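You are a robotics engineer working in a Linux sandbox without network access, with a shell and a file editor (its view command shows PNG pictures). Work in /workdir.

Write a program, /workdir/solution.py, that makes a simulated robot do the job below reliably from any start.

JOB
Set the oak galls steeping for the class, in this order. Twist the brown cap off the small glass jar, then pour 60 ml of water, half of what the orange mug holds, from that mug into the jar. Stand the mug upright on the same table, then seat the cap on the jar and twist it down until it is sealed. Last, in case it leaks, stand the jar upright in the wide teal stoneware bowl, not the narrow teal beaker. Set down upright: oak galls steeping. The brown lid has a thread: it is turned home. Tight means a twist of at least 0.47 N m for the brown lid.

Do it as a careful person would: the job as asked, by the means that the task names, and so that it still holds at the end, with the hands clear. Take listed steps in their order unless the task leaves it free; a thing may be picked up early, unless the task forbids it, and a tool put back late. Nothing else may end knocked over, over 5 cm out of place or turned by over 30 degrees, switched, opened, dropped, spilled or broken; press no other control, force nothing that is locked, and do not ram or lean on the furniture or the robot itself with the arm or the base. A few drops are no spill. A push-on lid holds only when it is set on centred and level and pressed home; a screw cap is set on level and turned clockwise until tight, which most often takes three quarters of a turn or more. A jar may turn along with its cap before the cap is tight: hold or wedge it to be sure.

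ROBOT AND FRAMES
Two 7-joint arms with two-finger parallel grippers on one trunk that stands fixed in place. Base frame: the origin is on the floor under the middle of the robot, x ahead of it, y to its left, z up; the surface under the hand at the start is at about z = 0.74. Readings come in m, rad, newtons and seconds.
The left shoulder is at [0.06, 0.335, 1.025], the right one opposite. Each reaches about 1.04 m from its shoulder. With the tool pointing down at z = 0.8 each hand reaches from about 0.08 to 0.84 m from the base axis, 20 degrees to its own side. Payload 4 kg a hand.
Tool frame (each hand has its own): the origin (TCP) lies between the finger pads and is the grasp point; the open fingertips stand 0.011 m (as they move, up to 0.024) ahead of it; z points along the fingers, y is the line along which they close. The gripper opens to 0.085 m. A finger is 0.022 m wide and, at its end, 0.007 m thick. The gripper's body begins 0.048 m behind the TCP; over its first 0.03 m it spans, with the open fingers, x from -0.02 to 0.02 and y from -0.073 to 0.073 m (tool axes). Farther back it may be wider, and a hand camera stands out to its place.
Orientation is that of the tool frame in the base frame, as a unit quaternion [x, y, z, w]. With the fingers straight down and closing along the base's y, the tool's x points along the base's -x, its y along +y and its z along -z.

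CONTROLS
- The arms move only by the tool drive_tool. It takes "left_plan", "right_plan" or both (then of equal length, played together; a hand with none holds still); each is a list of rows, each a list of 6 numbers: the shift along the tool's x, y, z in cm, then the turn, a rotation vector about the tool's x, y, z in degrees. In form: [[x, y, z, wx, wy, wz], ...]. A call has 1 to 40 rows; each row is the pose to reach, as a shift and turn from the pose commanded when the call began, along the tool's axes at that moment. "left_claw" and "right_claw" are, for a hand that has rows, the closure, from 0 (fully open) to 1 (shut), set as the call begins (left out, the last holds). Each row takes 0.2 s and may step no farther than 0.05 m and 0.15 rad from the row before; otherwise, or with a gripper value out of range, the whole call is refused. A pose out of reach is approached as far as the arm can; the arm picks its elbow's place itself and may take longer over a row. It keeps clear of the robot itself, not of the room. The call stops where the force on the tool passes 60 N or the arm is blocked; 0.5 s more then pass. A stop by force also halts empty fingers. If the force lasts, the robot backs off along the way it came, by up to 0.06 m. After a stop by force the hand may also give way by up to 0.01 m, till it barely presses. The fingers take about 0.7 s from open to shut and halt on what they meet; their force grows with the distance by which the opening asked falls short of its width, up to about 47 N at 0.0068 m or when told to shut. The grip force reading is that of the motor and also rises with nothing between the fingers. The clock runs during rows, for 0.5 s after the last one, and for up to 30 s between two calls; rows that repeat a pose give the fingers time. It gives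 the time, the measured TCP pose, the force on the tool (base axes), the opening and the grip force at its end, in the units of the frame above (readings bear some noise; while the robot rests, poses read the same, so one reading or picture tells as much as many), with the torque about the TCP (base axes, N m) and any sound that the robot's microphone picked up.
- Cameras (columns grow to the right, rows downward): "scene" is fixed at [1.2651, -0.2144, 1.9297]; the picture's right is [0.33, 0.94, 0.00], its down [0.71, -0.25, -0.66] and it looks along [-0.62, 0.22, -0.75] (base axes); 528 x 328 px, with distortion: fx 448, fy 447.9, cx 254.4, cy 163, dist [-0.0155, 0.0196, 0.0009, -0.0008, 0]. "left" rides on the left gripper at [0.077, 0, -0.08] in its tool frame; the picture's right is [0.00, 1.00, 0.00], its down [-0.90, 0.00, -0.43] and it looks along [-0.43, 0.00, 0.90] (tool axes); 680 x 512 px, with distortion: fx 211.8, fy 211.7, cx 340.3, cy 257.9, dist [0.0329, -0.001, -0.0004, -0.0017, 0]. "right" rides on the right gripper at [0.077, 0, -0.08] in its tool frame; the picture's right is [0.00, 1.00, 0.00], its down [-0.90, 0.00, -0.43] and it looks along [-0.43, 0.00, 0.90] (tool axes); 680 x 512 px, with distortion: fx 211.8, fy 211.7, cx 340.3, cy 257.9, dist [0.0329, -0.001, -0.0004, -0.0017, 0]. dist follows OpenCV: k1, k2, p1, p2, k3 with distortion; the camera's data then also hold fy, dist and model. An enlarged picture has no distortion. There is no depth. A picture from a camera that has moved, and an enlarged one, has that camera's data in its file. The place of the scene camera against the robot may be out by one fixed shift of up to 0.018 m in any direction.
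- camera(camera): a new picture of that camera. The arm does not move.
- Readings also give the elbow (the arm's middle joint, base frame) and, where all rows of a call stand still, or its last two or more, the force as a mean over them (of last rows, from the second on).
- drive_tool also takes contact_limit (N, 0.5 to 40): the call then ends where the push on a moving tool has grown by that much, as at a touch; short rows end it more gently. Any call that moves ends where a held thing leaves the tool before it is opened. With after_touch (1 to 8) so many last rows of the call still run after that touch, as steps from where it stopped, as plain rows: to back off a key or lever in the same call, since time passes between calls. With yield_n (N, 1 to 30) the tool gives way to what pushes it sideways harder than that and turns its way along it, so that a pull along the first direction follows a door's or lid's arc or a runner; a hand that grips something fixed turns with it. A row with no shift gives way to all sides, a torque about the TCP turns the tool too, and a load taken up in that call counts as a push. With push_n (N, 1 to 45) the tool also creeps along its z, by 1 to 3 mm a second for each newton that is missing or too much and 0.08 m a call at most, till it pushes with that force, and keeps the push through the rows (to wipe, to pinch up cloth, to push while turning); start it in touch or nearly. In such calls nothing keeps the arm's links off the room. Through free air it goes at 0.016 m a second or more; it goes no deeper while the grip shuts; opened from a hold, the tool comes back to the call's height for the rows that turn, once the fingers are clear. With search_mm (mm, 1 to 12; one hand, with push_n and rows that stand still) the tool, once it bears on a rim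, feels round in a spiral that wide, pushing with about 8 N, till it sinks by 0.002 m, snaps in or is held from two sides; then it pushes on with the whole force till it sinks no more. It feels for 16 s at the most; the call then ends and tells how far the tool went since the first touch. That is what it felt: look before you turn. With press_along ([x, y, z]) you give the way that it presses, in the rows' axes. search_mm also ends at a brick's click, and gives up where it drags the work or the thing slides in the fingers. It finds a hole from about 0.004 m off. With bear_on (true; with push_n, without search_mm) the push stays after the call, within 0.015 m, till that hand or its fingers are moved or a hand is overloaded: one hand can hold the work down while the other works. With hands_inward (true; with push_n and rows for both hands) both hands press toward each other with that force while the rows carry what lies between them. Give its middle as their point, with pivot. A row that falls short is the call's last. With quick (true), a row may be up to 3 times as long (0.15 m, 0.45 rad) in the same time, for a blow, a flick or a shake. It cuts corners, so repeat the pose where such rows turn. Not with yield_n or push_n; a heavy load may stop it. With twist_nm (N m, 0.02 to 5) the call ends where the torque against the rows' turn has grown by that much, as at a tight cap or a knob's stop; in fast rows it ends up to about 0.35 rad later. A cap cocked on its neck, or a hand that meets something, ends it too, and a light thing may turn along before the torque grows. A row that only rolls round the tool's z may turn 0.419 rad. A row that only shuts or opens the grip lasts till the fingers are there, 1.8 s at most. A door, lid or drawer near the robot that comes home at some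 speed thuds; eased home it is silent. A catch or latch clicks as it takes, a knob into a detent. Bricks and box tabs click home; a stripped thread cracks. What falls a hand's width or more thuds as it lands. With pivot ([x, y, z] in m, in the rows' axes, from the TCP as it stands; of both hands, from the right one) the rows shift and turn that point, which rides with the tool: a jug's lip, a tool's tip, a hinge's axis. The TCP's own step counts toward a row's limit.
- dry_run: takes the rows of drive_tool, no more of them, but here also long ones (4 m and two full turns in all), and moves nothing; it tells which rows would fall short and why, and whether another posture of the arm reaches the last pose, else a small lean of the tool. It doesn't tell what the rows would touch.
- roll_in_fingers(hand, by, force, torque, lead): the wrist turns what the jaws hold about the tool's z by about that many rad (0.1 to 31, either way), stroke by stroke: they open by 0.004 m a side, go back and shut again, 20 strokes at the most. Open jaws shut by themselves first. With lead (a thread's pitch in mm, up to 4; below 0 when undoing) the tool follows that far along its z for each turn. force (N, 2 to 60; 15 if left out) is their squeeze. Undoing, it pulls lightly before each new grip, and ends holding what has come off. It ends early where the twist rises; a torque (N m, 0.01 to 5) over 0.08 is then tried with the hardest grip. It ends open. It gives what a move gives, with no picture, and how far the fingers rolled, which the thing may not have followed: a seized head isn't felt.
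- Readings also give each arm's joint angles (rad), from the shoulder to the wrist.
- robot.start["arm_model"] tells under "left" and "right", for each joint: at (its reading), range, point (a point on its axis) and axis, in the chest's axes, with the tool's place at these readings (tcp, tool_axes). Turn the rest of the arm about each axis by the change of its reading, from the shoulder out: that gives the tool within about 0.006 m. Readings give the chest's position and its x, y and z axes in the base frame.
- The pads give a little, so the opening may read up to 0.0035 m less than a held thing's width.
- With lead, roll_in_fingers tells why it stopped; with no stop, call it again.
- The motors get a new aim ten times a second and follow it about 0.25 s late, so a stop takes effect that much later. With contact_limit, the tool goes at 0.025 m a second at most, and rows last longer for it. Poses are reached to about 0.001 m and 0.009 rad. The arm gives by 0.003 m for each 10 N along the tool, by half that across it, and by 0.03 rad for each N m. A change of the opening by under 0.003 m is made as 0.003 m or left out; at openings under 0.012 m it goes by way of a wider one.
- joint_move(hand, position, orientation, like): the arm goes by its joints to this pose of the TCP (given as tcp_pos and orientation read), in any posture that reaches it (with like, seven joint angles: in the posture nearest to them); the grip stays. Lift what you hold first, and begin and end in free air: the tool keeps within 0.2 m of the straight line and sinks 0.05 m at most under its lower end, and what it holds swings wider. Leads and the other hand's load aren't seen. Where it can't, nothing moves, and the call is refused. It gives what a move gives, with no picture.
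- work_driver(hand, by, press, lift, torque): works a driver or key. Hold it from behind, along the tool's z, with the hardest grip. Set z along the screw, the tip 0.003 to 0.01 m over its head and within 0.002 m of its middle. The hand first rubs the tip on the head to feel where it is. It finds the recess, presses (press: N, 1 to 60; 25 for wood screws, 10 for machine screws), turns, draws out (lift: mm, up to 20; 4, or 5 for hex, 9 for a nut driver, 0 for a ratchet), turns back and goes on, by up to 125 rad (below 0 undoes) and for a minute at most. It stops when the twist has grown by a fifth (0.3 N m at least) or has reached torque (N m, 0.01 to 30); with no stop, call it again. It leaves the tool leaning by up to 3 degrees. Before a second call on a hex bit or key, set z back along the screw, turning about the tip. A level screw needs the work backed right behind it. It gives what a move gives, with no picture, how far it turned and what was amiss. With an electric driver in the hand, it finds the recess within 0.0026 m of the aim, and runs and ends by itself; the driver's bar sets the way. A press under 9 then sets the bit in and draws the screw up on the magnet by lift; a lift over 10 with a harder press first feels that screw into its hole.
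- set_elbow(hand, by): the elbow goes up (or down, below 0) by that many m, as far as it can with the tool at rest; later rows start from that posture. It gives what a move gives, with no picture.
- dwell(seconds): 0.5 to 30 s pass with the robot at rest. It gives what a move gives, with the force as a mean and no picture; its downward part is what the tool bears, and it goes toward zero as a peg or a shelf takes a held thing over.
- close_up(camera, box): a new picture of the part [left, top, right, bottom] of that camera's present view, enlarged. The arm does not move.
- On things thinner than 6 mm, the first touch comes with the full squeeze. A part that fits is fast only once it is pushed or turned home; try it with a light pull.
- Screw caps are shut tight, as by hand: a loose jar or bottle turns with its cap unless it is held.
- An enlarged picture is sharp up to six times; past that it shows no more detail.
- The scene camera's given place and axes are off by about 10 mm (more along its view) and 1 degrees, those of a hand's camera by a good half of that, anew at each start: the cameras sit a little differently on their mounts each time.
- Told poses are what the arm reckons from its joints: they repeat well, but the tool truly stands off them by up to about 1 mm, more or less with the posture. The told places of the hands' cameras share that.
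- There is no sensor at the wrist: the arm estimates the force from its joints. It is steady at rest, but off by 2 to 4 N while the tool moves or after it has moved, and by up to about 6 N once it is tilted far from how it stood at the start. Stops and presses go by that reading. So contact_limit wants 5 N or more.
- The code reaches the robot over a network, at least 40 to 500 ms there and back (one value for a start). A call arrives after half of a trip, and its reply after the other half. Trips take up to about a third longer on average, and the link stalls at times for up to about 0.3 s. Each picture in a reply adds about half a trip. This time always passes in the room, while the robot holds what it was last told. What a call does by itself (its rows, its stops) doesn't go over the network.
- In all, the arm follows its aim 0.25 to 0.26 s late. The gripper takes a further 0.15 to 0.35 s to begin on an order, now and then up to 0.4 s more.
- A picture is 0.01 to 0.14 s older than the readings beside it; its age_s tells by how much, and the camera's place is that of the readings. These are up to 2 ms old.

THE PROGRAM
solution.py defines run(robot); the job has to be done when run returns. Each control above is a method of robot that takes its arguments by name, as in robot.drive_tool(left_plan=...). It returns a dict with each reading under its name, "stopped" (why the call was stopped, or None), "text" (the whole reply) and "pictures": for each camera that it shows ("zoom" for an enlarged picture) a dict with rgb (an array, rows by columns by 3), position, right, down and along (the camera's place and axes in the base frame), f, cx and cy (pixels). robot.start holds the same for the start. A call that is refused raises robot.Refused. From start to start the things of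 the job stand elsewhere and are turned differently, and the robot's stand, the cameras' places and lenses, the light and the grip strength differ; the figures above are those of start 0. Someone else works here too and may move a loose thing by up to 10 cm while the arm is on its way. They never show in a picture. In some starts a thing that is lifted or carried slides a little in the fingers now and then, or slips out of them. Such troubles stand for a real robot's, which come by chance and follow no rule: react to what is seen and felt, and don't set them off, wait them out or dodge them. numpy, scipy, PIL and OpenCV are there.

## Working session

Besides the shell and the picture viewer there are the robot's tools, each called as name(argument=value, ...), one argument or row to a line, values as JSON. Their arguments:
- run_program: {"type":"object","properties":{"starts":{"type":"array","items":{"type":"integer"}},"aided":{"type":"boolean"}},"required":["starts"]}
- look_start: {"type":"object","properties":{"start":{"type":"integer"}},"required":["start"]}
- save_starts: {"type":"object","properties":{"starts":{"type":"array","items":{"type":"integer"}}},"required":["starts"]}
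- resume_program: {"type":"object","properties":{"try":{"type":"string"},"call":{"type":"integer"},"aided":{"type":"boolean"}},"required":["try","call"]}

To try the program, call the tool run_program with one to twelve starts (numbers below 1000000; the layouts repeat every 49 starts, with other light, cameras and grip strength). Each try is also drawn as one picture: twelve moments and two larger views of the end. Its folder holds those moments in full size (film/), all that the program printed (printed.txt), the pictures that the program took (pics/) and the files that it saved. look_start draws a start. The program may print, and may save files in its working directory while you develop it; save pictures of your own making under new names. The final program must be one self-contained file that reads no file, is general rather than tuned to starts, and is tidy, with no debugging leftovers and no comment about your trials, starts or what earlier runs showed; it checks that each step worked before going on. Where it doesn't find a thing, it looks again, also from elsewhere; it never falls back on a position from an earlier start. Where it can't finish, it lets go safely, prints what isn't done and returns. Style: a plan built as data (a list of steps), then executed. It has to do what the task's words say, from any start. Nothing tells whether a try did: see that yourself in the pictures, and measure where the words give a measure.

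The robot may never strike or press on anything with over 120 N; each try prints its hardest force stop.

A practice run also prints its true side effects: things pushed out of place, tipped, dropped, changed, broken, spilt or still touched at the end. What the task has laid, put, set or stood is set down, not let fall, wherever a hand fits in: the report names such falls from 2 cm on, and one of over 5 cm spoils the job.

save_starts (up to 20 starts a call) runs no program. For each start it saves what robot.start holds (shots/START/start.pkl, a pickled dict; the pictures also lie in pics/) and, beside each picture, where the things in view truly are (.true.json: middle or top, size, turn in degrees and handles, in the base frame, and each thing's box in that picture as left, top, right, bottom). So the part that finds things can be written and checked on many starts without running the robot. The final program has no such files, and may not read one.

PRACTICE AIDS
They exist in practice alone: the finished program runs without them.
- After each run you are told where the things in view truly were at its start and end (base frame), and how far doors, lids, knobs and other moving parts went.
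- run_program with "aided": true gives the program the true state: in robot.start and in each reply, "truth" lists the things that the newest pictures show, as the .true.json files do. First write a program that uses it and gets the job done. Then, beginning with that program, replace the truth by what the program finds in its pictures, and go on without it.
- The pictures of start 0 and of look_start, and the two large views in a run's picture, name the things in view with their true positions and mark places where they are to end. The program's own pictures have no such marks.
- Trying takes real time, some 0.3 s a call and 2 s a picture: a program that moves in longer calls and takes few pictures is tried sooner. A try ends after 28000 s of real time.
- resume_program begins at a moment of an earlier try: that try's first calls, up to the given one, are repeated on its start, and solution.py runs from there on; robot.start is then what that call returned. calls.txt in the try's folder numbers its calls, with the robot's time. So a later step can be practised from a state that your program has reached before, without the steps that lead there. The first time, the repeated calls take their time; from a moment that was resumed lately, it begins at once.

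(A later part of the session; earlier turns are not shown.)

```bash
cd /workdir; cat dev/tail.py; ls runs/029_start14; cat runs/029_start14/log.txt
```

```text
# ======== dev harness (not part of the final program)
import pickle as _pk, traceback as _tb, time as _time
_LOG=open('log.txt','w')
np.set_printoptions(precision=4,suppress=True,linewidth=250)
def log(*a): _LOG.write(' '.join(str(x) for x in a)+'\n'); _LOG.flush()
_print=print
def print(*a): log('##',*a); _print(*[str(x)[:110] for x in a])
TR={}; _N=[0]; _GL=[]
def _truth(n):
    if n=='mug' and 'mug' in TR: return np.array(TR['mug']['centre'][:2])-0.018*heading(TR['mug']['yaw'])
    k={'jar':'oak gall jar','bowl':'stoneware bowl'}.get(n)
    return np.array(TR[k]['centre'][:2]) if k in TR else np.full(2,np.nan)
class _Proxy:
    def __init__(s,r): s.r=r; s.start=r.start; s.Refused=r.Refused; s.up(r.start)
    def up(s,rep):
        for t in rep.get('truth') or []: TR[t['name']]=t
    def __getattr__(s,name):
        def f(**k):
            _N[0]+=1
            rep=getattr(s.r,name)(**k); s.up(rep)
            if name in('drive_tool','joint_move'):
                h='left' if 'left_plan' in k or k.get('hand')=='left' else 'right'
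                o={a:(len(b) if 'plan' in a else round(b,2) if isinstance(b,float) else b) for a,b in k.items() if a not in('position','orientation','like')}
                y,t,l=Rotation.from_quat(rep[h+'_orientation']).as_euler('ZXY',degrees=True)
                snd=[x for x in rep['text'].split('\n') if 'sound' in x or 'heard' in x or 'fall short' in x or 'fell short' in x]
                log(f"{_N[0]} t{rep['time']:.0f}",o,rep[h+'_tcp_pos'],f"y{y:.1f} l{wrap(l-180):.1f} t{t:.1f} F{rep[h+'_contact_force']} Mz{rep[h+'_moment'][2]} w{rep[h+'_grip_width']} q{np.round(rep[h+'_joint angles'],2).tolist()}",rep['stopped'] or '',*snd)
            return rep
        return f
_bp=best_place
def best_place(evidence,places,taken):
    r=_bp(evidence,places,taken); e=evidence.copy()
    for o in taken: e[norm(places-o,axis=-1)<0.06]=0
    b=np.unravel_index(e.argmax(),e.shape); top=e[b]; e[norm(places-places[b],axis=-1)<0.015]=0
    log(f"   evidence {top:.2f} next {e.max():.2f} at {places[b]}"); return r
_loc=locate
def locate(view,thing,near,taken):
    r=_loc(view,thing,near,taken); t=_truth(thing.name)
    log(f"   LOC {_N[0]} {thing.name} z{thing.rim_z} ->",r,'err',None if r is None else np.round((r-t)*1000,1),'moved',None if r is None else np.round((r-near)*1000,1))
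    _GL.append(dict(n=_N[0],thing=tuple(thing),near=near,truth=t,found=r,origin=view.origin,axes=view.axes,focal=view.focal,centre=view.centre,png=cv2.imencode('.png',np.uint8(view.rgb))[1]))
    return r
_hh=handle_heading
def handle_heading(v,c):
    r=_hh(v,c); log('   handle',r,'true',TR.get('mug',{}).get('yaw')); return r
_wm=water_in_mug
def water_in_mug(v,c):
    r=_wm(v,c); log('   water %.1f'%r); return r
_cal=calibrate
def calibrate(p):
    r=_cal(p); log('   cal',np.round(r*1000,1)); return r
def _wrapstep(s):
    def f(job):
        log('== STEP',s.what); t=_time.process_time()
        try: s.action(job)
        finally: log('   cpu %.1f'%(_time.process_time()-t),{k:(v['centre'],v['yaw'],v['tilt']) for k,v in TR.items() if k in('mug','oak gall jar','brown lid','stoneware bowl')})
    return s._replace(action=f)
PLAN=[_wrapstep(s) for s in PLAN]
_run=run
def run(robot):
    try: _run(_Proxy(robot))
    except Exception: log(_tb.format_exc()); raise
    finally: _pk.dump(_GL,open('looks.pkl','wb'))
calls.txt
film
film.png
log.txt
looks.pkl
pics
printed.txt
solution.py
== STEP find the jar, the mug and the bowl
1 t5 {'hand': 'left'} [0.3994, 0.3603, 1.0499] y129.9 l-0.2 t0.2 F[-1.4, -0.2, 1.0] Mz0.18 w0.0851 q[-0.18, 0.1, -0.1, 1.74, 0.01, 1.3, 0.95] 
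2 t11 {'hand': 'right'} [0.4003, -0.3603, 1.0497] y-129.9 l-0.0 t0.1 F[-2.0, 1.5, 1.5] Mz0.05 w0.0851 q[-0.95, 0.2, -1.01, 1.73, 0.18, 1.31, 0.77] 
3 t16 {'left_plan': 16} [0.4608, 0.2699, 1.0498] y40.0 l-20.3 t-0.3 F[-0.3, 1.9, -0.5] Mz-0.3 w0.0851 q[-0.04, 0.14, -0.48, 1.78, 0.42, 1.11, 1.85] 
5 t18 {'left_plan': 5} [0.3802, 0.1394, 1.0802] y25.0 l-0.4 t0.0 F[-1.0, 0.8, 0.4] Mz-0.01 w0.0851 q[0.04, 0.19, -0.61, 1.57, 0.12, 1.41, 2.05] 
7 t22 {'left_plan': 15} [0.4206, 0.1199, 1.0005] y110.0 l20.1 t-0.2 F[-0.7, -0.1, 1.7] Mz0.1 w0.0851 q[0.0, 0.18, -0.38, 1.9, -0.26, 0.86, 1.01] 
9 t26 {'left_plan': 18} [0.4313, 0.0996, 1.0401] y-159.8 l-9.9 t-0.0 F[-0.5, 0.6, -0.1] Mz-0.21 w0.0851 q[0.4, 0.4, -0.1, 1.38, -0.09, 1.47, -0.83] 
11 t31 {'left_plan': 17} [0.4209, 0.2698, 1.0005] y-70.0 l15.0 t0.3 F[-0.3, 0.6, -1.7] Mz-0.17 w0.0851 q[0.52, 0.3, 0.25, 1.7, 0.15, 1.31, -2.25] 
13 t37 {'left_plan': 25} [0.401, 0.3599, 1.0504] y130.2 l0.3 t0.0 F[-0.9, -1.4, 0.4] Mz0.06 w0.0851 q[0.08, 0.09, 0.19, 1.76, -0.02, 1.3, 0.99] 
   cal [-2.2 -5.4 -6.5 -2.4 -2.8  4.4]
14 t43 {'right_plan': 16} [0.4595, -0.2696, 1.0508] y-40.2 l-19.9 t0.0 F[-0.8, -0.7, 1.7] Mz0.02 w0.0851 q[-0.63, 0.36, -1.34, 1.76, 0.73, 1.3, 1.55] 
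16 t45 {'right_plan': 5} [0.3795, -0.1393, 1.0811] y-25.0 l0.3 t0.3 F[-0.3, 0.7, 1.3] Mz-0.05 w0.0851 q[-0.42, 0.48, -1.46, 1.56, 0.47, 1.52, 1.66] 
18 t49 {'right_plan': 15} [0.4202, -0.1201, 1.0006] y-110.1 l19.8 t-0.2 F[-1.4, 1.7, 1.6] Mz-0.16 w0.0851 q[-0.54, 0.34, -1.1, 1.88, 0.09, 0.84, 0.66] 
20 t54 {'right_plan': 18} [0.43, -0.0993, 1.0405] y160.0 l-10.1 t-0.2 F[-2.5, 1.5, 0.8] Mz0.0 w0.0851 q[0.1, 0.46, -0.58, 1.37, 0.1, 1.47, -1.0] 
22 t58 {'right_plan': 17} [0.4195, -0.27, 1.0004] y70.2 l14.9 t0.2 F[-1.4, 1.6, 0.6] Mz0.07 w0.0851 q[0.21, 0.3, -0.16, 1.69, 0.25, 1.34, -2.37] 
24 t65 {'right_plan': 25} [0.3998, -0.3595, 1.0499] y-130.2 l0.0 t-0.1 F[0.3, 3.3, 1.6] Mz0.01 w0.0851 q[-0.28, 0.1, -0.21, 1.74, 0.02, 1.3, 0.94] 
   cal [-6.3  1.9  1.1 -7.6 -4.3 -1.5]
   evidence 1.03 next 0.47 at [0.33  0.232]
   handle 269.0 true -91.0
   evidence 0.94 next 0.46 at [ 0.598 -0.292]
   evidence 0.80 next 0.39 at [ 0.432 -0.118]
   cpu 6.3 {'oak gall jar': ([0.431, -0.117, 0.789], 166.0, 0), 'mug': ([0.331, 0.215, 0.787], -91.0, 0), 'stoneware bowl': ([0.602, -0.295, 0.786], -117.0, 0), 'brown lid': ([0.431, -0.117, 0.834], 166.0, 0)}
== STEP set mug and jar side by side
25 t70 {'left_plan': 5} [0.3312, 0.2313, 0.9193] y110.1 l0.2 t-0.1 F[-0.8, 0.9, 0.0] Mz-0.06 w0.0851 q[0.32, 0.13, -0.03, 2.18, 0.0, 0.82, 0.87] 
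   evidence 1.09 next 0.38 at [0.331 0.233]
   LOC 26 mug z0.835 -> [0.3311 0.2329] err [-0.2 -0.1] moved [1.1 0.9]
   handle 269.0 true -91.0
   water 121.9
27 t76 {'left_plan': 23, 'contact_limit': 8} [0.3327, 0.2323, 0.8096] y110.0 l-0.1 t-0.1 F[-1.8, 1.3, 1.3] Mz-0.15 w0.0851 q[0.32, 0.42, -0.03, 2.34, 0.03, 0.39, 0.85] 
28 t78 {'left_plan': 2, 'left_claw': 0.23} [0.3325, 0.2322, 0.81] y110.0 l0.1 t-0.1 F[-2.7, 0.9, 2.1] Mz-0.14 w0.0783 q[0.32, 0.41, -0.03, 2.34, 0.03, 0.39, 0.85] 
29 t83 {'left_plan': 22} [0.3171, 0.0991, 0.814] y-8.8 l-0.3 t0.1 F[-0.5, 1.1, -4.7] Mz-0.05 w0.0783 q[0.3, 0.56, -0.58, 2.15, 0.57, 0.58, 2.0] 
30 t84 {'left_plan': 1, 'contact_limit': 8} [0.3165, 0.0996, 0.8105] y-8.7 l-0.5 t0.0 F[-0.1, -0.5, -2.2] Mz-0.05 w0.0783 q[0.31, 0.56, -0.57, 2.15, 0.58, 0.57, 1.98] 
31 t85 {'left_plan': 2, 'left_claw': 0.0} [0.3167, 0.0996, 0.8097] y-8.7 l-0.5 t0.0 F[-0.6, 0.1, 0.7] Mz-0.06 w0.0851 q[0.31, 0.56, -0.57, 2.15, 0.58, 0.57, 1.98] 
32 t87 {'left_plan': 6} [0.3163, 0.0999, 0.9206] y-8.8 l-0.2 t0.0 F[-0.8, 0.7, 0.0] Mz0.0 w0.0851 q[0.12, 0.35, -0.78, 2.0, 0.31, 0.91, 2.23] 
33 t90 {'left_plan': 10} [0.3167, 0.1, 0.9197] y60.1 l-0.2 t-0.4 F[-1.1, 1.4, 0.0] Mz-0.15 w0.0851 q[0.33, 0.29, -0.49, 2.01, 0.18, 0.88, 1.17] 
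   evidence 1.07 next 0.42 at [0.316 0.1  ]
   LOC 34 mug z0.835 -> [0.3164 0.0998] err [-0.2 -0.2] moved [ 1.4 -0.2]
   handle 147.0 true 150.0
   water 122.3
35 t92 {'left_plan': 2} [0.3161, 0.0994, 0.9197] y59.9 l0.2 t0.1 F[0.0, 0.6, -0.3] Mz-0.18 w0.0851 q[0.33, 0.3, -0.5, 2.01, 0.18, 0.88, 1.18] 
   evidence 1.06 next 0.44 at [0.3164 0.0998]
   LOC 36 mug z0.835 -> [0.3164 0.0997] err [-0.2 -0.3] moved [ 0.1 -0.1]
   handle 146.0 true 150.0
   water 122.3
37 t95 {'left_plan': 10} [0.3997, 0.3601, 1.05] y129.8 l0.2 t0.2 F[0.2, 0.1, -0.2] Mz-0.09 w0.0851 q[-0.17, 0.1, -0.08, 1.75, 0.0, 1.3, 0.96] 
38 t98 {'right_plan': 7} [0.4319, -0.1176, 0.9591] y-120.1 l-0.1 t-0.3 F[0.3, 1.1, 1.0] Mz0.07 w0.0851 q[0.18, 0.42, -0.46, 1.68, 0.2, 1.1, 0.34] 
   evidence 0.80 next 0.50 at [ 0.431 -0.117]
   LOC 39 jar z0.8405 -> [ 0.4306 -0.1174] err [-0.4 -0.4] moved [-1.4  0.6]
40 t105 {'right_plan': 23, 'contact_limit': 8} [0.4312, -0.1163, 0.85] y-120.1 l-0.1 t-0.3 F[-2.6, -0.6, 0.7] Mz-0.05 w0.0851 q[0.24, 0.57, -0.4, 1.84, 0.29, 0.79, 0.26] 
41 t106 {'right_plan': 2, 'right_claw': 0.44} [0.4313, -0.1164, 0.85] y-120.1 l-0.1 t-0.3 F[-1.8, -0.9, 1.4] Mz-0.03 w0.0589 q[0.24, 0.57, -0.4, 1.84, 0.29, 0.79, 0.26] 
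42 t110 {'right_plan': 14} [0.4598, 0.0506, 0.8531] y-120.0 l0.2 t0.1 F[-1.7, -0.5, -0.6] Mz-0.01 w0.0589 q[0.56, 0.78, -0.36, 1.38, 0.3, 1.02, 0.07] 
43 t111 {'right_plan': 1, 'contact_limit': 8} [0.4605, 0.0505, 0.8501] y-120.1 l0.2 t0.1 F[-2.8, -0.3, 1.0] Mz-0.04 w0.0589 q[0.56, 0.79, -0.36, 1.38, 0.3, 1.02, 0.07] 
44 t113 {'right_plan': 2, 'right_claw': 0.0} [0.4605, 0.0506, 0.8501] y-120.1 l0.2 t0.1 F[-2.8, 0.0, 2.0] Mz-0.05 w0.0851 q[0.56, 0.79, -0.36, 1.38, 0.3, 1.02, 0.07] 
45 t115 {'right_plan': 6} [0.4603, 0.0505, 0.9599] y-120.1 l0.2 t0.1 F[-1.1, 2.0, 1.4] Mz-0.08 w0.0851 q[0.56, 0.67, -0.39, 1.22, 0.25, 1.29, 0.11] 
   cpu 0.8 {'oak gall jar': ([0.461, 0.05, 0.789], 166.0, 0), 'mug': ([0.301, 0.109, 0.787], 150.0, 0), 'stoneware bowl': ([0.602, -0.295, 0.786], -117.0, 0), 'brown lid': ([0.461, 0.05, 0.834], 166.0, 0)}
== STEP twist the cap off the jar
46 t116 {'right_plan': 3} [0.4598, 0.0501, 0.9588] y-139.7 l-0.4 t-0.3 F[-1.0, 0.1, 0.4] Mz-0.03 w0.0851 q[0.6, 0.67, -0.3, 1.21, 0.19, 1.29, -0.19] 
   evidence 0.83 next 0.45 at [0.461 0.05 ]
   LOC 47 jar z0.8405 -> [0.4604 0.05  ] err [-0.6  0. ] moved [0.4 0. ]
48 t119 {'right_plan': 11} [0.4007, -0.3603, 1.0511] y-129.8 l-0.0 t-0.3 F[0.5, 2.3, 2.9] Mz-0.07 w0.0851 q[-0.24, 0.1, -0.16, 1.74, 0.01, 1.31, 0.95] 
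49 t124 {'left_plan': 20} [0.4604, 0.0998, 0.9592] y-89.8 l0.3 t-0.3 F[-0.2, 1.2, 1.1] Mz-0.08 w0.0851 q[0.59, 0.44, 0.1, 1.58, -0.04, 1.13, -2.05] 
50 t127 {'left_plan': 9} [0.46, 0.1, 0.928] y-90.2 l-59.8 t0.0 F[-1.5, -2.0, 2.3] Mz0.24 w0.0851 q[-0.31, 0.68, -0.31, 2.0, -1.12, 0.99, -0.62] 
51 t132 {'left_plan': 24, 'contact_limit': 8} [0.4602, 0.1, 0.8079] y-90.0 l-59.8 t-0.1 F[-0.4, -0.6, 2.3] Mz0.13 w0.0851 q[-0.31, 0.98, -0.31, 1.99, -1.23, 0.84, -0.3] 
52 t136 {'right_plan': 11} [0.4603, 0.0505, 0.9584] y-139.8 l-0.4 t-0.2 F[-0.8, 2.4, 1.0] Mz-0.05 w0.0851 q[0.58, 0.68, -0.33, 1.21, 0.21, 1.29, -0.2] 
   evidence 0.87 next 0.48 at [0.4604 0.05  ]
   LOC 53 jar z0.8405 -> [0.4605 0.0499] err [-0.5 -0.1] moved [ 0.1 -0.1]
54 t139 {'left_plan': 11, 'contact_limit': 8} [0.46, 0.0562, 0.7821] y-90.1 l-59.7 t-0.1 F[-1.3, -0.5, 3.4] Mz0.05 w0.0851 q[-0.24, 1.06, -0.36, 1.98, -1.35, 0.75, -0.22] 
55 t141 {'left_plan': 2, 'left_claw': 0.33} [0.4603, 0.0565, 0.7827] y-90.1 l-59.7 t-0.1 F[0.2, -0.9, 3.7] Mz0.06 w0.0673 q[-0.24, 1.06, -0.36, 1.98, -1.35, 0.75, -0.22] 
   evidence 0.90 next 0.35 at [0.4584 0.05  ]
   LOC 56 jar z0.8405 -> [0.4583 0.0497] err [-0.7 -0.3] moved [-2.1 -0.3]
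57 t147 {'right_plan': 23, 'contact_limit': 8} [0.4583, 0.0496, 0.8477] y-139.8 l-0.4 t-0.2 F[0.7, 0.2, 3.1] Mz0.06 w0.0851 q[0.6, 0.78, -0.3, 1.38, 0.24, 1.01, -0.23] 
58 t148 {'right_plan': 2, 'right_claw': 0.16} [0.4584, 0.0495, 0.8478] y-139.8 l-0.4 t-0.2 F[0.6, 0.2, 3.1] Mz0.1 w0.0726 q[0.6, 0.78, -0.3, 1.39, 0.24, 1.01, -0.23] 
59 t149 {'right_plan': 1} [0.4584, 0.0495, 0.8478] y-139.8 l-0.4 t-0.2 F[0.6, 0.2, 3.2] Mz0.06 w0.0726 q[0.6, 0.78, -0.3, 1.39, 0.24, 1.01, -0.23] 
60 t151 {'right_plan': 2, 'right_claw': 0.44} [0.4584, 0.0495, 0.848] y-139.8 l-0.4 t-0.2 F[0.7, 0.1, 3.6] Mz0.09 w0.0589 q[0.6, 0.78, -0.3, 1.39, 0.24, 1.01, -0.23] 
61 t155 {'right_plan': 15} [0.4586, 0.0494, 0.8493] y-40.0 l-0.1 t-0.3 F[2.1, -1.0, 1.2] Mz-0.07 w0.0589 q[0.38, 0.89, -0.73, 1.38, 0.62, 1.12, 1.24] 
62 t156 {'right_plan': 2, 'right_claw': 0.16} [0.4583, 0.0497, 0.8493] y-39.9 l0.1 t-0.3 F[0.6, 0.1, 2.2] Mz0.02 w0.0714 q[0.38, 0.89, -0.74, 1.37, 0.61, 1.12, 1.24] 
63 t158 {'right_plan': 5} [0.4571, 0.0505, 0.8493] y-140.0 l-0.0 t-0.3 F[-0.9, 0.9, 0.2] Mz-0.04 w0.0714 q[1.04, 0.79, 0.51, 1.42, -0.42, 1.04, 0.25] 
64 t160 {'right_plan': 2, 'right_claw': 0.44} [0.4581, 0.0496, 0.8495] y-139.9 l-0.0 t-0.3 F[-1.5, 1.7, 0.8] Mz-0.04 w0.0593 q[1.04, 0.79, 0.51, 1.42, -0.42, 1.04, 0.26] 
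65 t164 {'right_plan': 15} [0.4587, 0.05, 0.8506] y-39.9 l0.1 t-0.4 F[0.6, 0.9, 5.0] Mz-0.06 w0.0593 q[0.8, 0.76, 0.07, 1.39, -0.06, 1.01, 1.73] 
66 t165 {'right_plan': 2, 'right_claw': 0.16} [0.4579, 0.0501, 0.8502] y-39.9 l0.1 t-0.4 F[1.2, 1.5, 0.8] Mz0.05 w0.0718 q[0.8, 0.76, 0.07, 1.39, -0.06, 1.0, 1.73] 
67 t167 {'right_plan': 5} [0.4574, 0.0501, 0.8501] y-140.1 l-0.2 t-0.2 F[0.5, 1.9, 1.2] Mz-0.03 w0.0718 q[1.35, 1.07, 1.27, 1.43, -1.02, 1.39, 0.64] 
68 t169 {'right_plan': 2, 'right_claw': 0.44} [0.4578, 0.0497, 0.8501] y-140.1 l-0.2 t-0.2 F[0.9, 1.9, 1.3] Mz-0.04 w0.0593 q[1.35, 1.07, 1.27, 1.43, -1.02, 1.39, 0.65] 
69 t173 {'right_plan': 15} [0.4584, 0.0497, 0.8507] y-39.9 l0.0 t-0.3 F[0.4, 0.2, 1.4] Mz-0.05 w0.0593 q[1.25, 0.91, 0.95, 1.42, -0.76, 1.2, 2.24] 
70 t174 {'right_plan': 2, 'right_claw': 0.16} [0.4579, 0.0498, 0.8506] y-40.0 l0.0 t-0.3 F[-1.6, 0.3, 1.7] Mz0.0 w0.0718 q[1.25, 0.91, 0.95, 1.42, -0.76, 1.2, 2.24] 
71 t177 {'right_plan': 5} [0.4571, 0.0499, 0.8502] y-140.0 l-0.2 t-0.2 F[-1.0, 1.9, 1.5] Mz0.06 w0.0718 q[1.36, 1.1, 1.33, 1.43, -1.06, 1.43, 0.66] 
72 t179 {'right_plan': 2, 'right_claw': 0.44} [0.4575, 0.0495, 0.8506] y-139.9 l-0.3 t-0.2 F[-1.1, 1.8, 2.1] Mz-0.01 w0.0597 q[1.36, 1.1, 1.33, 1.42, -1.06, 1.43, 0.67] 
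73 t182 {'right_plan': 15} [0.4581, 0.0498, 0.8518] y-39.8 l-0.0 t-0.1 F[0.9, 0.1, 2.0] Mz-0.04 w0.0597 q[1.27, 0.94, 1.01, 1.42, -0.81, 1.23, 2.27] 
74 t184 {'right_plan': 2, 'right_claw': 0.16} [0.458, 0.05, 0.8519] y-39.9 l-0.0 t-0.1 F[-0.7, 0.4, 1.8] Mz-0.09 w0.0726 q[1.27, 0.94, 1.01, 1.42, -0.81, 1.23, 2.27] 
75 t186 {'right_plan': 5} [0.4578, 0.0495, 0.8511] y-140.2 l-0.2 t-0.2 F[-1.1, 1.2, 2.5] Mz-0.02 w0.0726 q[1.36, 1.11, 1.35, 1.43, -1.08, 1.45, 0.67] 
76 t188 {'right_plan': 2, 'right_claw': 0.44} [0.4579, 0.0494, 0.851] y-140.1 l-0.2 t-0.2 F[-1.1, 1.2, 2.7] Mz-0.02 w0.0597 q[1.36, 1.11, 1.35, 1.43, -1.08, 1.45, 0.68] 
77 t192 {'right_plan': 15} [0.4585, 0.0499, 0.8524] y-40.0 l0.1 t-0.1 F[-1.6, 0.4, 2.8] Mz0.02 w0.0597 q[1.28, 0.95, 1.05, 1.42, -0.84, 1.25, 2.29] 
78 t194 {'right_plan': 7, 'contact_limit': 8} [0.4578, 0.0498, 0.8823] y-40.1 l-0.0 t-0.1 F[-3.2, 0.8, 0.2] Mz-0.02 w0.0597 q[1.29, 0.92, 1.08, 1.39, -0.81, 1.31, 2.26] 
79 t196 {'right_plan': 4} [0.4584, 0.0495, 0.9583] y-40.1 l-0.0 t-0.1 F[-0.5, 1.6, 2.0] Mz0.0 w0.0597 q[1.29, 0.83, 1.12, 1.26, -0.73, 1.47, 2.2] 
   evidence 0.62 next 0.39 at [0.4503 0.0557]
   LOC 80 jar z0.8225 -> [0.4514 0.0542] err [-7.6  4.2] moved [-6.9  4.6]
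81 t202 {'right_plan': 22} [0.4008, -0.3598, 1.0503] y-130.1 l-0.4 t-0.2 F[-2.1, 1.0, 0.6] Mz-0.03 w0.0597 q[1.07, 0.54, 1.79, 1.77, -0.52, 1.51, 1.66] 
< truncated lines 168-205 >
...6 mug z0.835 -> [0.3166 0.1   ] err [ 0. -0.] moved [0.1 0. ]
   handle 147.0 true 150.0
   water 122.3
107 t268 {'right_plan': 17} [0.4174, -0.1695, 0.9804] y-14.8 l0.2 t0.1 F[-2.0, -1.0, 1.2] Mz-0.04 w0.0593 q[1.15, 0.36, 0.99, 1.79, -0.33, 1.17, 2.83] 
108 t269 {'left_plan': 2} [0.3525, 0.1553, 0.9598] y57.0 l0.1 t0.2 F[0.1, 0.2, -0.4] Mz0.13 w0.0851 q[0.09, 0.22, -0.53, 1.94, 0.13, 1.01, 1.47] 
109 t272 {'left_plan': 11} [0.3525, 0.1545, 0.931] y56.8 l75.1 t0.2 F[-1.8, 1.7, 2.8] Mz0.23 w0.0851 q[-0.56, 1.0, -0.62, 1.79, -0.51, 1.35, 2.45] 
110 t278 {'left_plan': 24, 'contact_limit': 8} [0.3516, 0.1549, 0.8105] y56.8 l75.1 t0.3 F[0.3, 1.2, 4.0] Mz-0.06 w0.0851 q[-0.51, 1.26, -0.54, 1.73, -0.43, 1.22, 2.57] 
   evidence 1.05 next 0.32 at [0.3156 0.099 ]
   LOC 111 mug z0.835 -> [0.3159 0.0992] err [-0.7 -0.8] moved [-0.7 -0.8]
   evidence 0.56 next 0.53 at [0.4585 0.0507]
   LOC 112 jar z0.8225 -> [0.456  0.0486] err [-3.  -1.4] moved [-1.5 -2.1]
113 t282 {'left_plan': 13, 'contact_limit': 8} [0.3175, 0.1015, 0.7935] y56.7 l75.1 t0.3 F[0.7, 1.2, 2.7] Mz-0.08 w0.0851 q[-0.45, 1.31, -0.58, 1.84, -0.48, 1.02, 2.61] 
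114 t284 {'left_plan': 2, 'left_claw': 0.23} [0.3179, 0.1024, 0.7939] y56.9 l75.0 t0.3 F[1.3, 1.3, 3.9] Mz-0.02 w0.0783 q[-0.46, 1.31, -0.58, 1.84, -0.48, 1.02, 2.61] 
115 t286 {'left_plan': 8} [0.3173, 0.1023, 0.9139] y56.8 l75.0 t0.2 F[-1.6, 1.7, -1.6] Mz0.03 w0.0783 q[-0.5, 1.03, -0.68, 1.93, -0.57, 1.14, 2.49] 
116 t288 {'left_plan': 8} [0.4216, 0.0767, 0.9108] y56.7 l75.1 t0.3 F[-0.2, 1.5, -2.1] Mz-0.13 w0.0783 q[-0.37, 1.13, -0.67, 1.55, -0.55, 1.32, 2.31] 
117 t293 {'left_plan': 19} [0.4067, 0.0868, 0.8916] y56.6 l75.5 t54.4 F[1.2, 2.0, -1.6] Mz-0.08 w0.0775 q[-0.17, 1.21, -0.42, 1.37, -0.62, 1.65, 1.52] 
   evidence 0.65 next 0.53 at [0.4585 0.0507]
   LOC 118 jar z0.8225 -> [0.4556 0.0502] err [-3.4  0.2] moved [-1.9 -0.5]
119 t300 {'left_plan': 30} [0.4063, 0.0868, 0.9011] y57.0 l75.1 t42.7 F[-0.3, 1.6, -2.8] Mz-0.12 w0.0768 q[-0.21, 1.16, -0.46, 1.42, -0.6, 1.58, 1.69] 
120 t304 {'left_plan': 15} [0.4212, 0.0771, 0.9114] y56.8 l74.8 t0.3 F[-1.5, 0.7, -1.5] Mz0.12 w0.0768 q[-0.37, 1.13, -0.66, 1.55, -0.55, 1.32, 2.32] 
121 t306 {'left_plan': 8} [0.3178, 0.1025, 0.9139] y56.8 l74.8 t0.2 F[1.5, -0.2, -1.4] Mz-0.3 w0.0768 q[-0.5, 1.03, -0.67, 1.93, -0.57, 1.14, 2.49] 
122 t307 {'left_plan': 1, 'contact_limit': 8} [0.3181, 0.1022, 0.9137] y56.8 l74.8 t0.3 F[1.5, -0.4, -1.1] Mz-0.28 w0.0768 q[-0.5, 1.03, -0.67, 1.93, -0.57, 1.15, 2.48] 
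123 t313 {'left_plan': 24, 'contact_limit': 8} [0.317, 0.102, 0.7957] y56.7 l75.1 t0.3 F[-1.1, 0.7, 3.9] Mz0.03 w0.0768 q[-0.45, 1.31, -0.58, 1.85, -0.48, 1.02, 2.62] 
124 t315 {'left_plan': 2, 'left_claw': 0.0} [0.3174, 0.1022, 0.7957] y57.0 l75.1 t0.2 F[0.4, 1.4, 2.8] Mz-0.08 w0.0851 q[-0.46, 1.31, -0.58, 1.85, -0.48, 1.02, 2.62] 
125 t316 {'left_plan': 1} [0.3173, 0.1022, 0.7957] y57.0 l75.1 t0.2 F[0.4, 1.4, 2.8] Mz-0.07 w0.0851 q[-0.46, 1.31, -0.58, 1.85, -0.48, 1.02, 2.62] 
126 t318 {'left_plan': 7} [0.3515, 0.1547, 0.8104] y57.0 l75.1 t0.2 F[0.4, 1.0, 2.7] Mz-0.12 w0.0851 q[-0.52, 1.26, -0.55, 1.73, -0.42, 1.21, 2.57] 
127 t320 {'left_plan': 4} [0.3523, 0.1547, 0.931] y57.0 l74.9 t0.2 F[-0.9, 0.4, 2.5] Mz-0.09 w0.0851 q[-0.57, 1.0, -0.64, 1.79, -0.5, 1.34, 2.44] 
128 t322 {'left_plan': 11} [0.3526, 0.1554, 0.9595] y56.9 l-0.1 t0.1 F[-0.8, -0.5, 0.1] Mz-0.02 w0.0851 q[0.09, 0.22, -0.53, 1.94, 0.13, 1.01, 1.47] 
129 t324 {'left_plan': 2} [0.3156, 0.0994, 0.9201] y60.0 l-0.2 t0.3 F[0.0, 1.0, -0.5] Mz0.11 w0.0851 q[0.3, 0.3, -0.55, 2.0, 0.2, 0.89, 1.15] 
   evidence 1.08 next 0.41 at [0.3156 0.101 ]
   LOC 130 mug z0.835 -> [0.3161 0.1008] err [-0.8 -0. ] moved [-0.5  0.8]
   handle 156.0 true 160.0
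   water 63.0
## Poured 59 ml of 122 ml, by the level in the mug.
   cpu 0.7 {'oak gall jar': ([0.459, 0.05, 0.789], 164.0, 0), 'mug': ([0.3, 0.107, 0.787], 160.0, 0), 'stoneware bowl': ([0.602, -0.295, 0.786], -117.0, 0), 'brown lid': ([0.417, -0.169, 0.966], -33.0, 1)}
== STEP seat the cap and twist it tight
131 t327 {'left_plan': 10} [0.3999, 0.3603, 1.0503] y129.9 l-0.2 t0.2 F[0.2, -0.6, 0.3] Mz0.13 w0.0851 q[-0.22, 0.1, -0.14, 1.74, 0.01, 1.31, 0.95] 
132 t330 {'right_plan': 12} [0.4577, 0.0508, 0.9576] y-40.0 l0.1 t-0.4 F[-2.8, 0.4, 1.6] Mz-0.02 w0.0593 q[1.23, 0.78, 0.96, 1.25, -0.62, 1.42, 2.12] 
   evidence 0.63 next 0.51 at [0.4465 0.0607]
   LOC 133 jar z0.8225 -> [0.4464 0.0599] err [-12.6   9.9] moved [-11.1   9.2]
134 t332 {'right_plan': 1} [0.4463, 0.0599, 0.958] y-39.9 l0.2 t-0.3 F[-2.3, -0.1, -0.4] Mz0.05 w0.0593 q[1.27, 0.78, 0.98, 1.26, -0.64, 1.42, 2.11] 
   evidence 0.52 next 0.37 at [0.4524 0.0569]
   LOC 135 jar z0.8225 -> [0.4516 0.0566] err [-7.4  6.6] moved [ 5.1 -3.3]
136 t337 {'right_plan': 22} [0.4005, -0.3598, 1.0498] y-129.8 l-0.1 t-0.4 F[-0.9, 2.3, 1.2] Mz-0.01 w0.0589 q[1.1, 0.42, 1.68, 1.77, -0.42, 1.44, 1.53] 
137 t342 {'left_plan': 20} [0.4517, 0.1062, 0.9598] y-90.0 l0.2 t-0.3 F[-0.1, 0.8, 0.0] Mz0.02 w0.0851 q[0.55, 0.42, 0.04, 1.61, -0.02, 1.12, -2.07] 
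138 t345 {'left_plan': 9} [0.4518, 0.1069, 0.928] y-90.3 l-60.0 t-0.1 F[-1.3, -2.0, 4.2] Mz0.23 w0.0851 q[-0.36, 0.68, -0.35, 2.02, -1.09, 0.98, -0.61] 
139 t350 {'left_plan': 24, 'contact_limit': 8} [0.4515, 0.1064, 0.8078] y-90.2 l-60.0 t-0.2 F[-1.6, -0.5, 3.5] Mz0.23 w0.0851 q[-0.35, 0.99, -0.34, 2.01, -1.2, 0.82, -0.3] 
140 t355 {'right_plan': 22} [0.4516, 0.0564, 0.9576] y-40.1 l0.3 t0.0 F[-1.9, -0.8, 1.5] Mz0.07 w0.0589 q[1.25, 0.77, 0.96, 1.26, -0.62, 1.41, 2.11] 
   evidence 0.51 next 0.47 at [0.4446 0.0626]
   LOC 141 jar z0.8225 -> [0.4441 0.0631] err [-14.9  13.1] moved [-7.5  6.5]
142 t361 {'right_plan': 22} [0.4005, -0.3599, 1.0498] y-129.8 l-0.2 t-0.4 F[-1.0, 0.9, 0.4] Mz-0.1 w0.0589 q[1.1, 0.41, 1.67, 1.77, -0.41, 1.43, 1.51] 
143 t362 {'left_plan': 4} [0.4515, 0.1064, 0.9277] y-90.1 l-59.8 t-0.2 F[-1.8, -1.4, 2.9] Mz0.25 w0.0851 q[-0.35, 0.67, -0.34, 2.02, -1.1, 0.98, -0.61] 
144 t365 {'left_plan': 9} [0.4514, 0.1065, 0.96] y-90.1 l-0.1 t-0.2 F[-0.7, 1.5, 0.3] Mz0.07 w0.0851 q[0.56, 0.42, 0.06, 1.62, -0.03, 1.11, -2.06] 
   cpu 0.3 {'oak gall jar': ([0.459, 0.05, 0.789], 164.0, 0), 'mug': ([0.3, 0.107, 0.787], 160.0, 0), 'stoneware bowl': ([0.602, -0.295, 0.786], -117.0, 0), 'brown lid': ([0.401, -0.359, 1.036], -151.0, 0)}
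## Setback in 'seat the cap and twist it tight': the jar is no longer where it was
== STEP seat the cap and twist it tight
145 t370 {'left_plan': 20} [0.3999, 0.36, 1.0506] y129.9 l-0.1 t0.0 F[-0.8, -0.6, 1.1] Mz0.02 w0.0851 q[-0.18, 0.1, -0.1, 1.74, 0.01, 1.3, 0.95] 
146 t375 {'right_plan': 22} [0.4515, 0.0569, 0.9584] y-40.1 l0.3 t0.0 F[0.3, 0.7, 0.9] Mz-0.05 w0.0589 q[1.25, 0.78, 0.98, 1.26, -0.63, 1.41, 2.11] 
   evidence 0.54 next 0.46 at [0.4446 0.0626]
   LOC 147 jar z0.8225 -> [0.4447 0.0612] err [-14.3  11.2] moved [-6.9  4.6]
148 t377 {'right_plan': 1} [0.4446, 0.0613, 0.9583] y-40.2 l0.3 t0.0 F[0.4, 0.8, 0.4] Mz-0.1 w0.0589 q[1.27, 0.77, 0.98, 1.27, -0.63, 1.41, 2.1] 
   evidence 0.51 next 0.31 at [0.4507 0.0572]
   LOC 149 jar z0.8225 -> [0.451 0.057] err [-8.  7.] moved [ 6.3 -4.2]
150 t382 {'right_plan': 22} [0.4005, -0.3603, 1.0504] y-129.8 l-0.3 t-0.2 F[-2.1, 1.8, 1.6] Mz0.04 w0.0589 q[1.1, 0.41, 1.66, 1.77, -0.4, 1.43, 1.51] 
151 t387 {'left_plan': 20} [0.4508, 0.1062, 0.9599] y-89.8 l0.1 t-0.2 F[0.2, -1.1, -0.4] Mz-0.01 w0.0851 q[0.54, 0.42, 0.04, 1.62, -0.02, 1.12, -2.08] 
152 t390 {'left_plan': 9} [0.4509, 0.1076, 0.9285] y-90.1 l-59.8 t-0.2 F[-1.3, -1.6, 2.6] Mz0.0 w0.0851 q[-0.38, 0.68, -0.38, 2.02, -1.08, 0.96, -0.63] 
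153 t395 {'left_plan': 24, 'contact_limit': 8} [0.4507, 0.1067, 0.8075] y-90.2 l-59.8 t-0.4 F[-0.1, -2.1, 3.3] Mz-0.02 w0.0851 q[-0.38, 0.99, -0.37, 2.02, -1.18, 0.79, -0.31] 
154 t400 {'right_plan': 22} [0.451, 0.0575, 0.958] y-40.0 l-0.0 t-0.1 F[-1.9, -1.1, 1.7] Mz0.02 w0.0589 q[1.25, 0.77, 0.96, 1.26, -0.62, 1.41, 2.1] 
   evidence 0.48 next 0.47 at [0.459 0.05 ]
   LOC 155 jar z0.8225 -> [0.4563 0.0514] err [-2.7  1.4] moved [ 5.3 -5.6]
156 t406 {'right_plan': 22} [0.4005, -0.3597, 1.0501] y-130.1 l-0.4 t-0.2 F[-2.7, 1.4, 0.5] Mz-0.05 w0.0585 q[1.11, 0.41, 1.67, 1.77, -0.41, 1.43, 1.5] 
157 t408 {'left_plan': 4} [0.4507, 0.1067, 0.9281] y-90.2 l-59.5 t-0.3 F[-1.9, -0.9, 2.9] Mz0.17 w0.0851 q[-0.37, 0.67, -0.37, 2.02, -1.08, 0.96, -0.63] 
158 t410 {'left_plan': 9} [0.4512, 0.107, 0.96] y-89.8 l-0.2 t-0.1 F[0.5, 0.7, -0.2] Mz-0.21 w0.0851 q[0.54, 0.41, 0.04, 1.62, -0.02, 1.1, -2.07] 
   cpu 0.4 {'oak gall jar': ([0.459, 0.05, 0.789], 164.0, 0), 'mug': ([0.3, 0.107, 0.787], 160.0, 0), 'stoneware bowl': ([0.602, -0.295, 0.786], -117.0, 0), 'brown lid': ([0.401, -0.359, 1.037], -158.0, 0)}
## Setback in 'seat the cap and twist it tight': the jar is no longer where it was
== STEP seat the cap and twist it tight
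159 t415 {'left_plan': 20} [0.4004, 0.3597, 1.05] y129.7 l-0.0 t0.3 F[0.1, 0.5, -0.1] Mz-0.06 w0.0851 q[-0.2, 0.1, -0.12, 1.74, 0.01, 1.3, 0.96] 
160 t420 {'right_plan': 22} [0.452, 0.0571, 0.9576] y-40.1 l0.4 t-0.2 F[-1.0, -1.1, 2.0] Mz0.0 w0.0585 q[1.24, 0.77, 0.95, 1.26, -0.62, 1.41, 2.1] 
   evidence 0.50 next 0.47 at [0.445 0.062]
   LOC 161 jar z0.8225 -> [0.4467 0.0601] err [-12.3  10.1] moved [-4.3  3.2]
   cpu 0.1 {'oak gall jar': ([0.459, 0.05, 0.789], 164.0, 0), 'mug': ([0.3, 0.107, 0.787], 160.0, 0), 'stoneware bowl': ([0.602, -0.295, 0.786], -117.0, 0), 'brown lid': ([0.451, 0.058, 0.944], -68.0, 1)}
## Setback in 'seat the cap and twist it tight': the jar is not at its station
== STEP seat the cap and twist it tight
162 t426 {'right_plan': 22} [0.4008, -0.3599, 1.0505] y-129.9 l-0.3 t-0.2 F[-2.3, 1.1, 1.2] Mz-0.01 w0.0581 q[1.1, 0.4, 1.66, 1.77, -0.4, 1.43, 1.5] 
163 t429 {'left_plan': 9} [0.446, 0.0604, 0.9104] y119.9 l0.2 t0.1 F[0.3, -0.2, 1.1] Mz-0.02 w0.0851 q[0.39, 0.54, -0.34, 1.62, 0.2, 1.01, 0.27] 
   evidence 0.61 next 0.40 at [0.4627 0.0441]
   LOC 164 jar z0.8225 -> [0.4614 0.0441] err [ 2.4 -5.9] moved [ 14.7 -16. ]
165 t432 {'left_plan': 3} [0.4606, 0.0436, 0.9099] y110.0 l-0.2 t0.3 F[-0.3, 0.2, 0.1] Mz-0.13 w0.0851 q[0.38, 0.6, -0.37, 1.54, 0.23, 1.06, 0.41] 
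   evidence 0.62 next 0.60 at [0.4584 0.0501]
   LOC 166 jar z0.8225 -> [0.4584 0.0476] err [-0.6 -2.4] moved [-3.   3.5]
167 t438 {'left_plan': 23, 'contact_limit': 8} [0.4575, 0.0479, 0.7997] y110.0 l-0.2 t0.3 F[0.3, -0.7, 0.5] Mz-0.1 w0.0851 q[0.42, 0.75, -0.31, 1.67, 0.3, 0.77, 0.35] 
168 t440 {'left_plan': 2, 'left_claw': 0.33} [0.4582, 0.0481, 0.8011] y110.0 l-0.2 t0.1 F[0.8, 1.4, 2.4] Mz-0.07 w0.0692 q[0.42, 0.75, -0.31, 1.67, 0.3, 0.77, 0.35] 
169 t441 {'left_plan': 4} [0.459, 0.0503, 0.8034] y110.0 l-0.2 t0.3 F[-0.2, -0.1, -3.3] Mz-0.01 w0.0692 q[0.41, 0.74, -0.32, 1.67, 0.3, 0.78, 0.36] 
170 t442 {'left_plan': 1, 'contact_limit': 8} [0.4593, 0.0498, 0.801] y110.0 l-0.2 t0.1 F[-1.6, 0.5, 2.6] Mz-0.03 w0.0692 q[0.41, 0.75, -0.31, 1.67, 0.3, 0.78, 0.36] 
171 t444 {'left_plan': 2, 'left_claw': 0.0} [0.4591, 0.0498, 0.7999] y110.0 l-0.2 t0.1 F[0.0, 0.0, 0.7] Mz-0.05 w0.0851 q[0.41, 0.75, -0.31, 1.67, 0.3, 0.77, 0.35] 
172 t446 {'left_plan': 6} [0.4598, 0.0499, 0.9096] y110.0 l-0.2 t0.1 F[0.4, -0.1, 1.0] Mz-0.04 w0.0851 q[0.38, 0.59, -0.37, 1.56, 0.23, 1.05, 0.42] 
173 t449 {'left_plan': 10} [0.3995, 0.3604, 1.0502] y130.2 l0.0 t0.1 F[0.3, 0.3, 0.1] Mz-0.15 w0.0851 q[-0.26, 0.1, -0.18, 1.74, 0.02, 1.3, 0.94] 
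174 t454 {'right_plan': 22} [0.46, 0.0503, 0.9578] y-40.0 l0.3 t0.0 F[-1.5, -1.3, -0.4] Mz0.03 w0.0581 q[1.22, 0.77, 0.95, 1.26, -0.62, 1.41, 2.12] 
   evidence 0.66 next 0.64 at [0.447 0.062]
   LOC 175 jar z0.8225 -> [0.4467 0.0599] err [-11.3   8.9] moved [-13.3   9.9]
176 t456 {'right_plan': 1} [0.447, 0.0594, 0.9579] y-40.1 l0.2 t-0.1 F[-1.1, 0.8, 0.1] Mz0.02 w0.0581 q[1.25, 0.76, 0.95, 1.27, -0.61, 1.4, 2.09] 
   evidence 0.62 next 0.49 at [0.4437 0.0639]
   LOC 177 jar z0.8225 -> [0.445  0.0618] err [-13.   10.8] moved [-1.8  1.9]
   cpu 0.8 {'oak gall jar': ([0.458, 0.051, 0.789], 164.0, 0), 'mug': ([0.3, 0.107, 0.787], 160.0, 0), 'stoneware bowl': ([0.602, -0.295, 0.786], -117.0, 0), 'brown lid': ([0.446, 0.061, 0.951], -66.0, 1)}
## Setback in 'seat the cap and twist it tight': the jar is not at its station
== STEP seat the cap and twist it tight
178 t461 {'right_plan': 22} [0.3999, -0.3603, 1.0498] y-130.1 l-0.0 t-0.3 F[-0.9, 0.3, 2.1] Mz-0.03 w0.0581 q[1.11, 0.4, 1.66, 1.78, -0.4, 1.42, 1.49] 
179 t464 {'left_plan': 9} [0.4444, 0.0613, 0.9092] y120.0 l-0.4 t0.2 F[0.2, 0.4, -0.9] Mz0.11 w0.0851 q[0.38, 0.55, -0.35, 1.62, 0.21, 1.02, 0.25] 
   evidence 0.61 next 0.41 at [0.462  0.0458]
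   LOC 180 jar z0.8225 -> [0.4604 0.0454] err [ 2.4 -5.6] moved [ 15.4 -16.4]
181 t466 {'left_plan': 2} [0.4603, 0.045, 0.909] y120.1 l-0.4 t0.2 F[-0.5, 0.5, 1.4] Mz-0.09 w0.0851 q[0.4, 0.59, -0.34, 1.54, 0.22, 1.05, 0.25] 
   evidence 0.61 next 0.58 at [0.4574 0.0514]
   LOC 182 jar z0.8225 -> [0.4566 0.0483] err [-1.4 -2.7] moved [-3.8  2.8]
183 t472 {'left_plan': 23, 'contact_limit': 8} [0.4556, 0.0484, 0.7993] y120.0 l-0.4 t0.2 F[-0.5, -0.6, 0.8] Mz-0.03 w0.0851 q[0.44, 0.74, -0.29, 1.68, 0.28, 0.77, 0.19] 
184 t474 {'left_plan': 2, 'left_claw': 0.33} [0.4568, 0.048, 0.7997] y120.1 l-0.3 t0.2 F[1.2, 0.0, 1.8] Mz-0.04 w0.0673 q[0.44, 0.74, -0.29, 1.68, 0.28, 0.77, 0.19] 
185 t475 {'left_plan': 4} [0.4596, 0.0498, 0.8025] y120.1 l-0.3 t0.2 F[0.2, -0.5, -2.8] Mz-0.14 w0.0673 q[0.43, 0.74, -0.29, 1.67, 0.28, 0.78, 0.2] 
186 t476 {'left_plan': 1, 'contact_limit': 8} [0.4592, 0.0499, 0.7998] y120.1 l-0.3 t0.2 F[0.2, -0.8, -1.7] Mz-0.11 w0.0673 q[0.43, 0.74, -0.29, 1.67, 0.28, 0.77, 0.2] 
187 t478 {'left_plan': 2, 'left_claw': 0.0} [0.4592, 0.0497, 0.7991] y120.1 l-0.3 t0.2 F[0.1, -0.9, 0.7] Mz-0.11 w0.0847 q[0.43, 0.75, -0.29, 1.67, 0.28, 0.77, 0.2] 
188 t480 {'left_plan': 6} [0.4588, 0.0498, 0.9093] y120.0 l-0.2 t0.1 F[0.6, -0.3, 0.7] Mz-0.03 w0.0847 q[0.39, 0.58, -0.34, 1.56, 0.22, 1.04, 0.26] 
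189 t483 {'left_plan': 10} [0.3999, 0.3597, 1.0501] y129.9 l-0.3 t-0.0 F[0.0, 0.0, 0.1] Mz0.02 w0.0847 q[-0.25, 0.1, -0.18, 1.74, 0.02, 1.3, 0.94] 
190 t488 {'right_plan': 22} [0.4602, 0.0502, 0.9582] y-40.2 l0.1 t-0.0 F[-2.5, 0.7, 0.4] Mz0.03 w0.0581 q[1.22, 0.77, 0.94, 1.26, -0.61, 1.4, 2.12] 
   evidence 0.67 next 0.60 at [0.446 0.062]
   LOC 191 jar z0.8225 -> [0.4464 0.06  ] err [-11.6   9. ] moved [-13.6  10. ]
192 t489 {'right_plan': 1} [0.4466, 0.0594, 0.9578] y-40.2 l0.0 t0.0 F[-2.0, 0.5, 2.7] Mz0.05 w0.0581 q[1.25, 0.76, 0.94, 1.27, -0.6, 1.4, 2.09] 
   evidence 0.65 next 0.51 at [0.4434 0.064 ]
   LOC 193 jar z0.8225 -> [0.4448 0.0619] err [-13.2  10.9] moved [-1.7  2. ]
   cpu 0.8 {'oak gall jar': ([0.458, 0.051, 0.789], 165.0, 0), 'mug': ([0.3, 0.107, 0.787], 160.0, 0), 'stoneware bowl': ([0.602, -0.295, 0.786], -117.0, 0), 'brown lid': ([0.446, 0.06, 0.962], -66.0, 2)}
## Setback in 'seat the cap and twist it tight': the jar is not at its station
## Not done: seat the cap and twist it tight; stand the jar in the bowl; take the hands clear.
```

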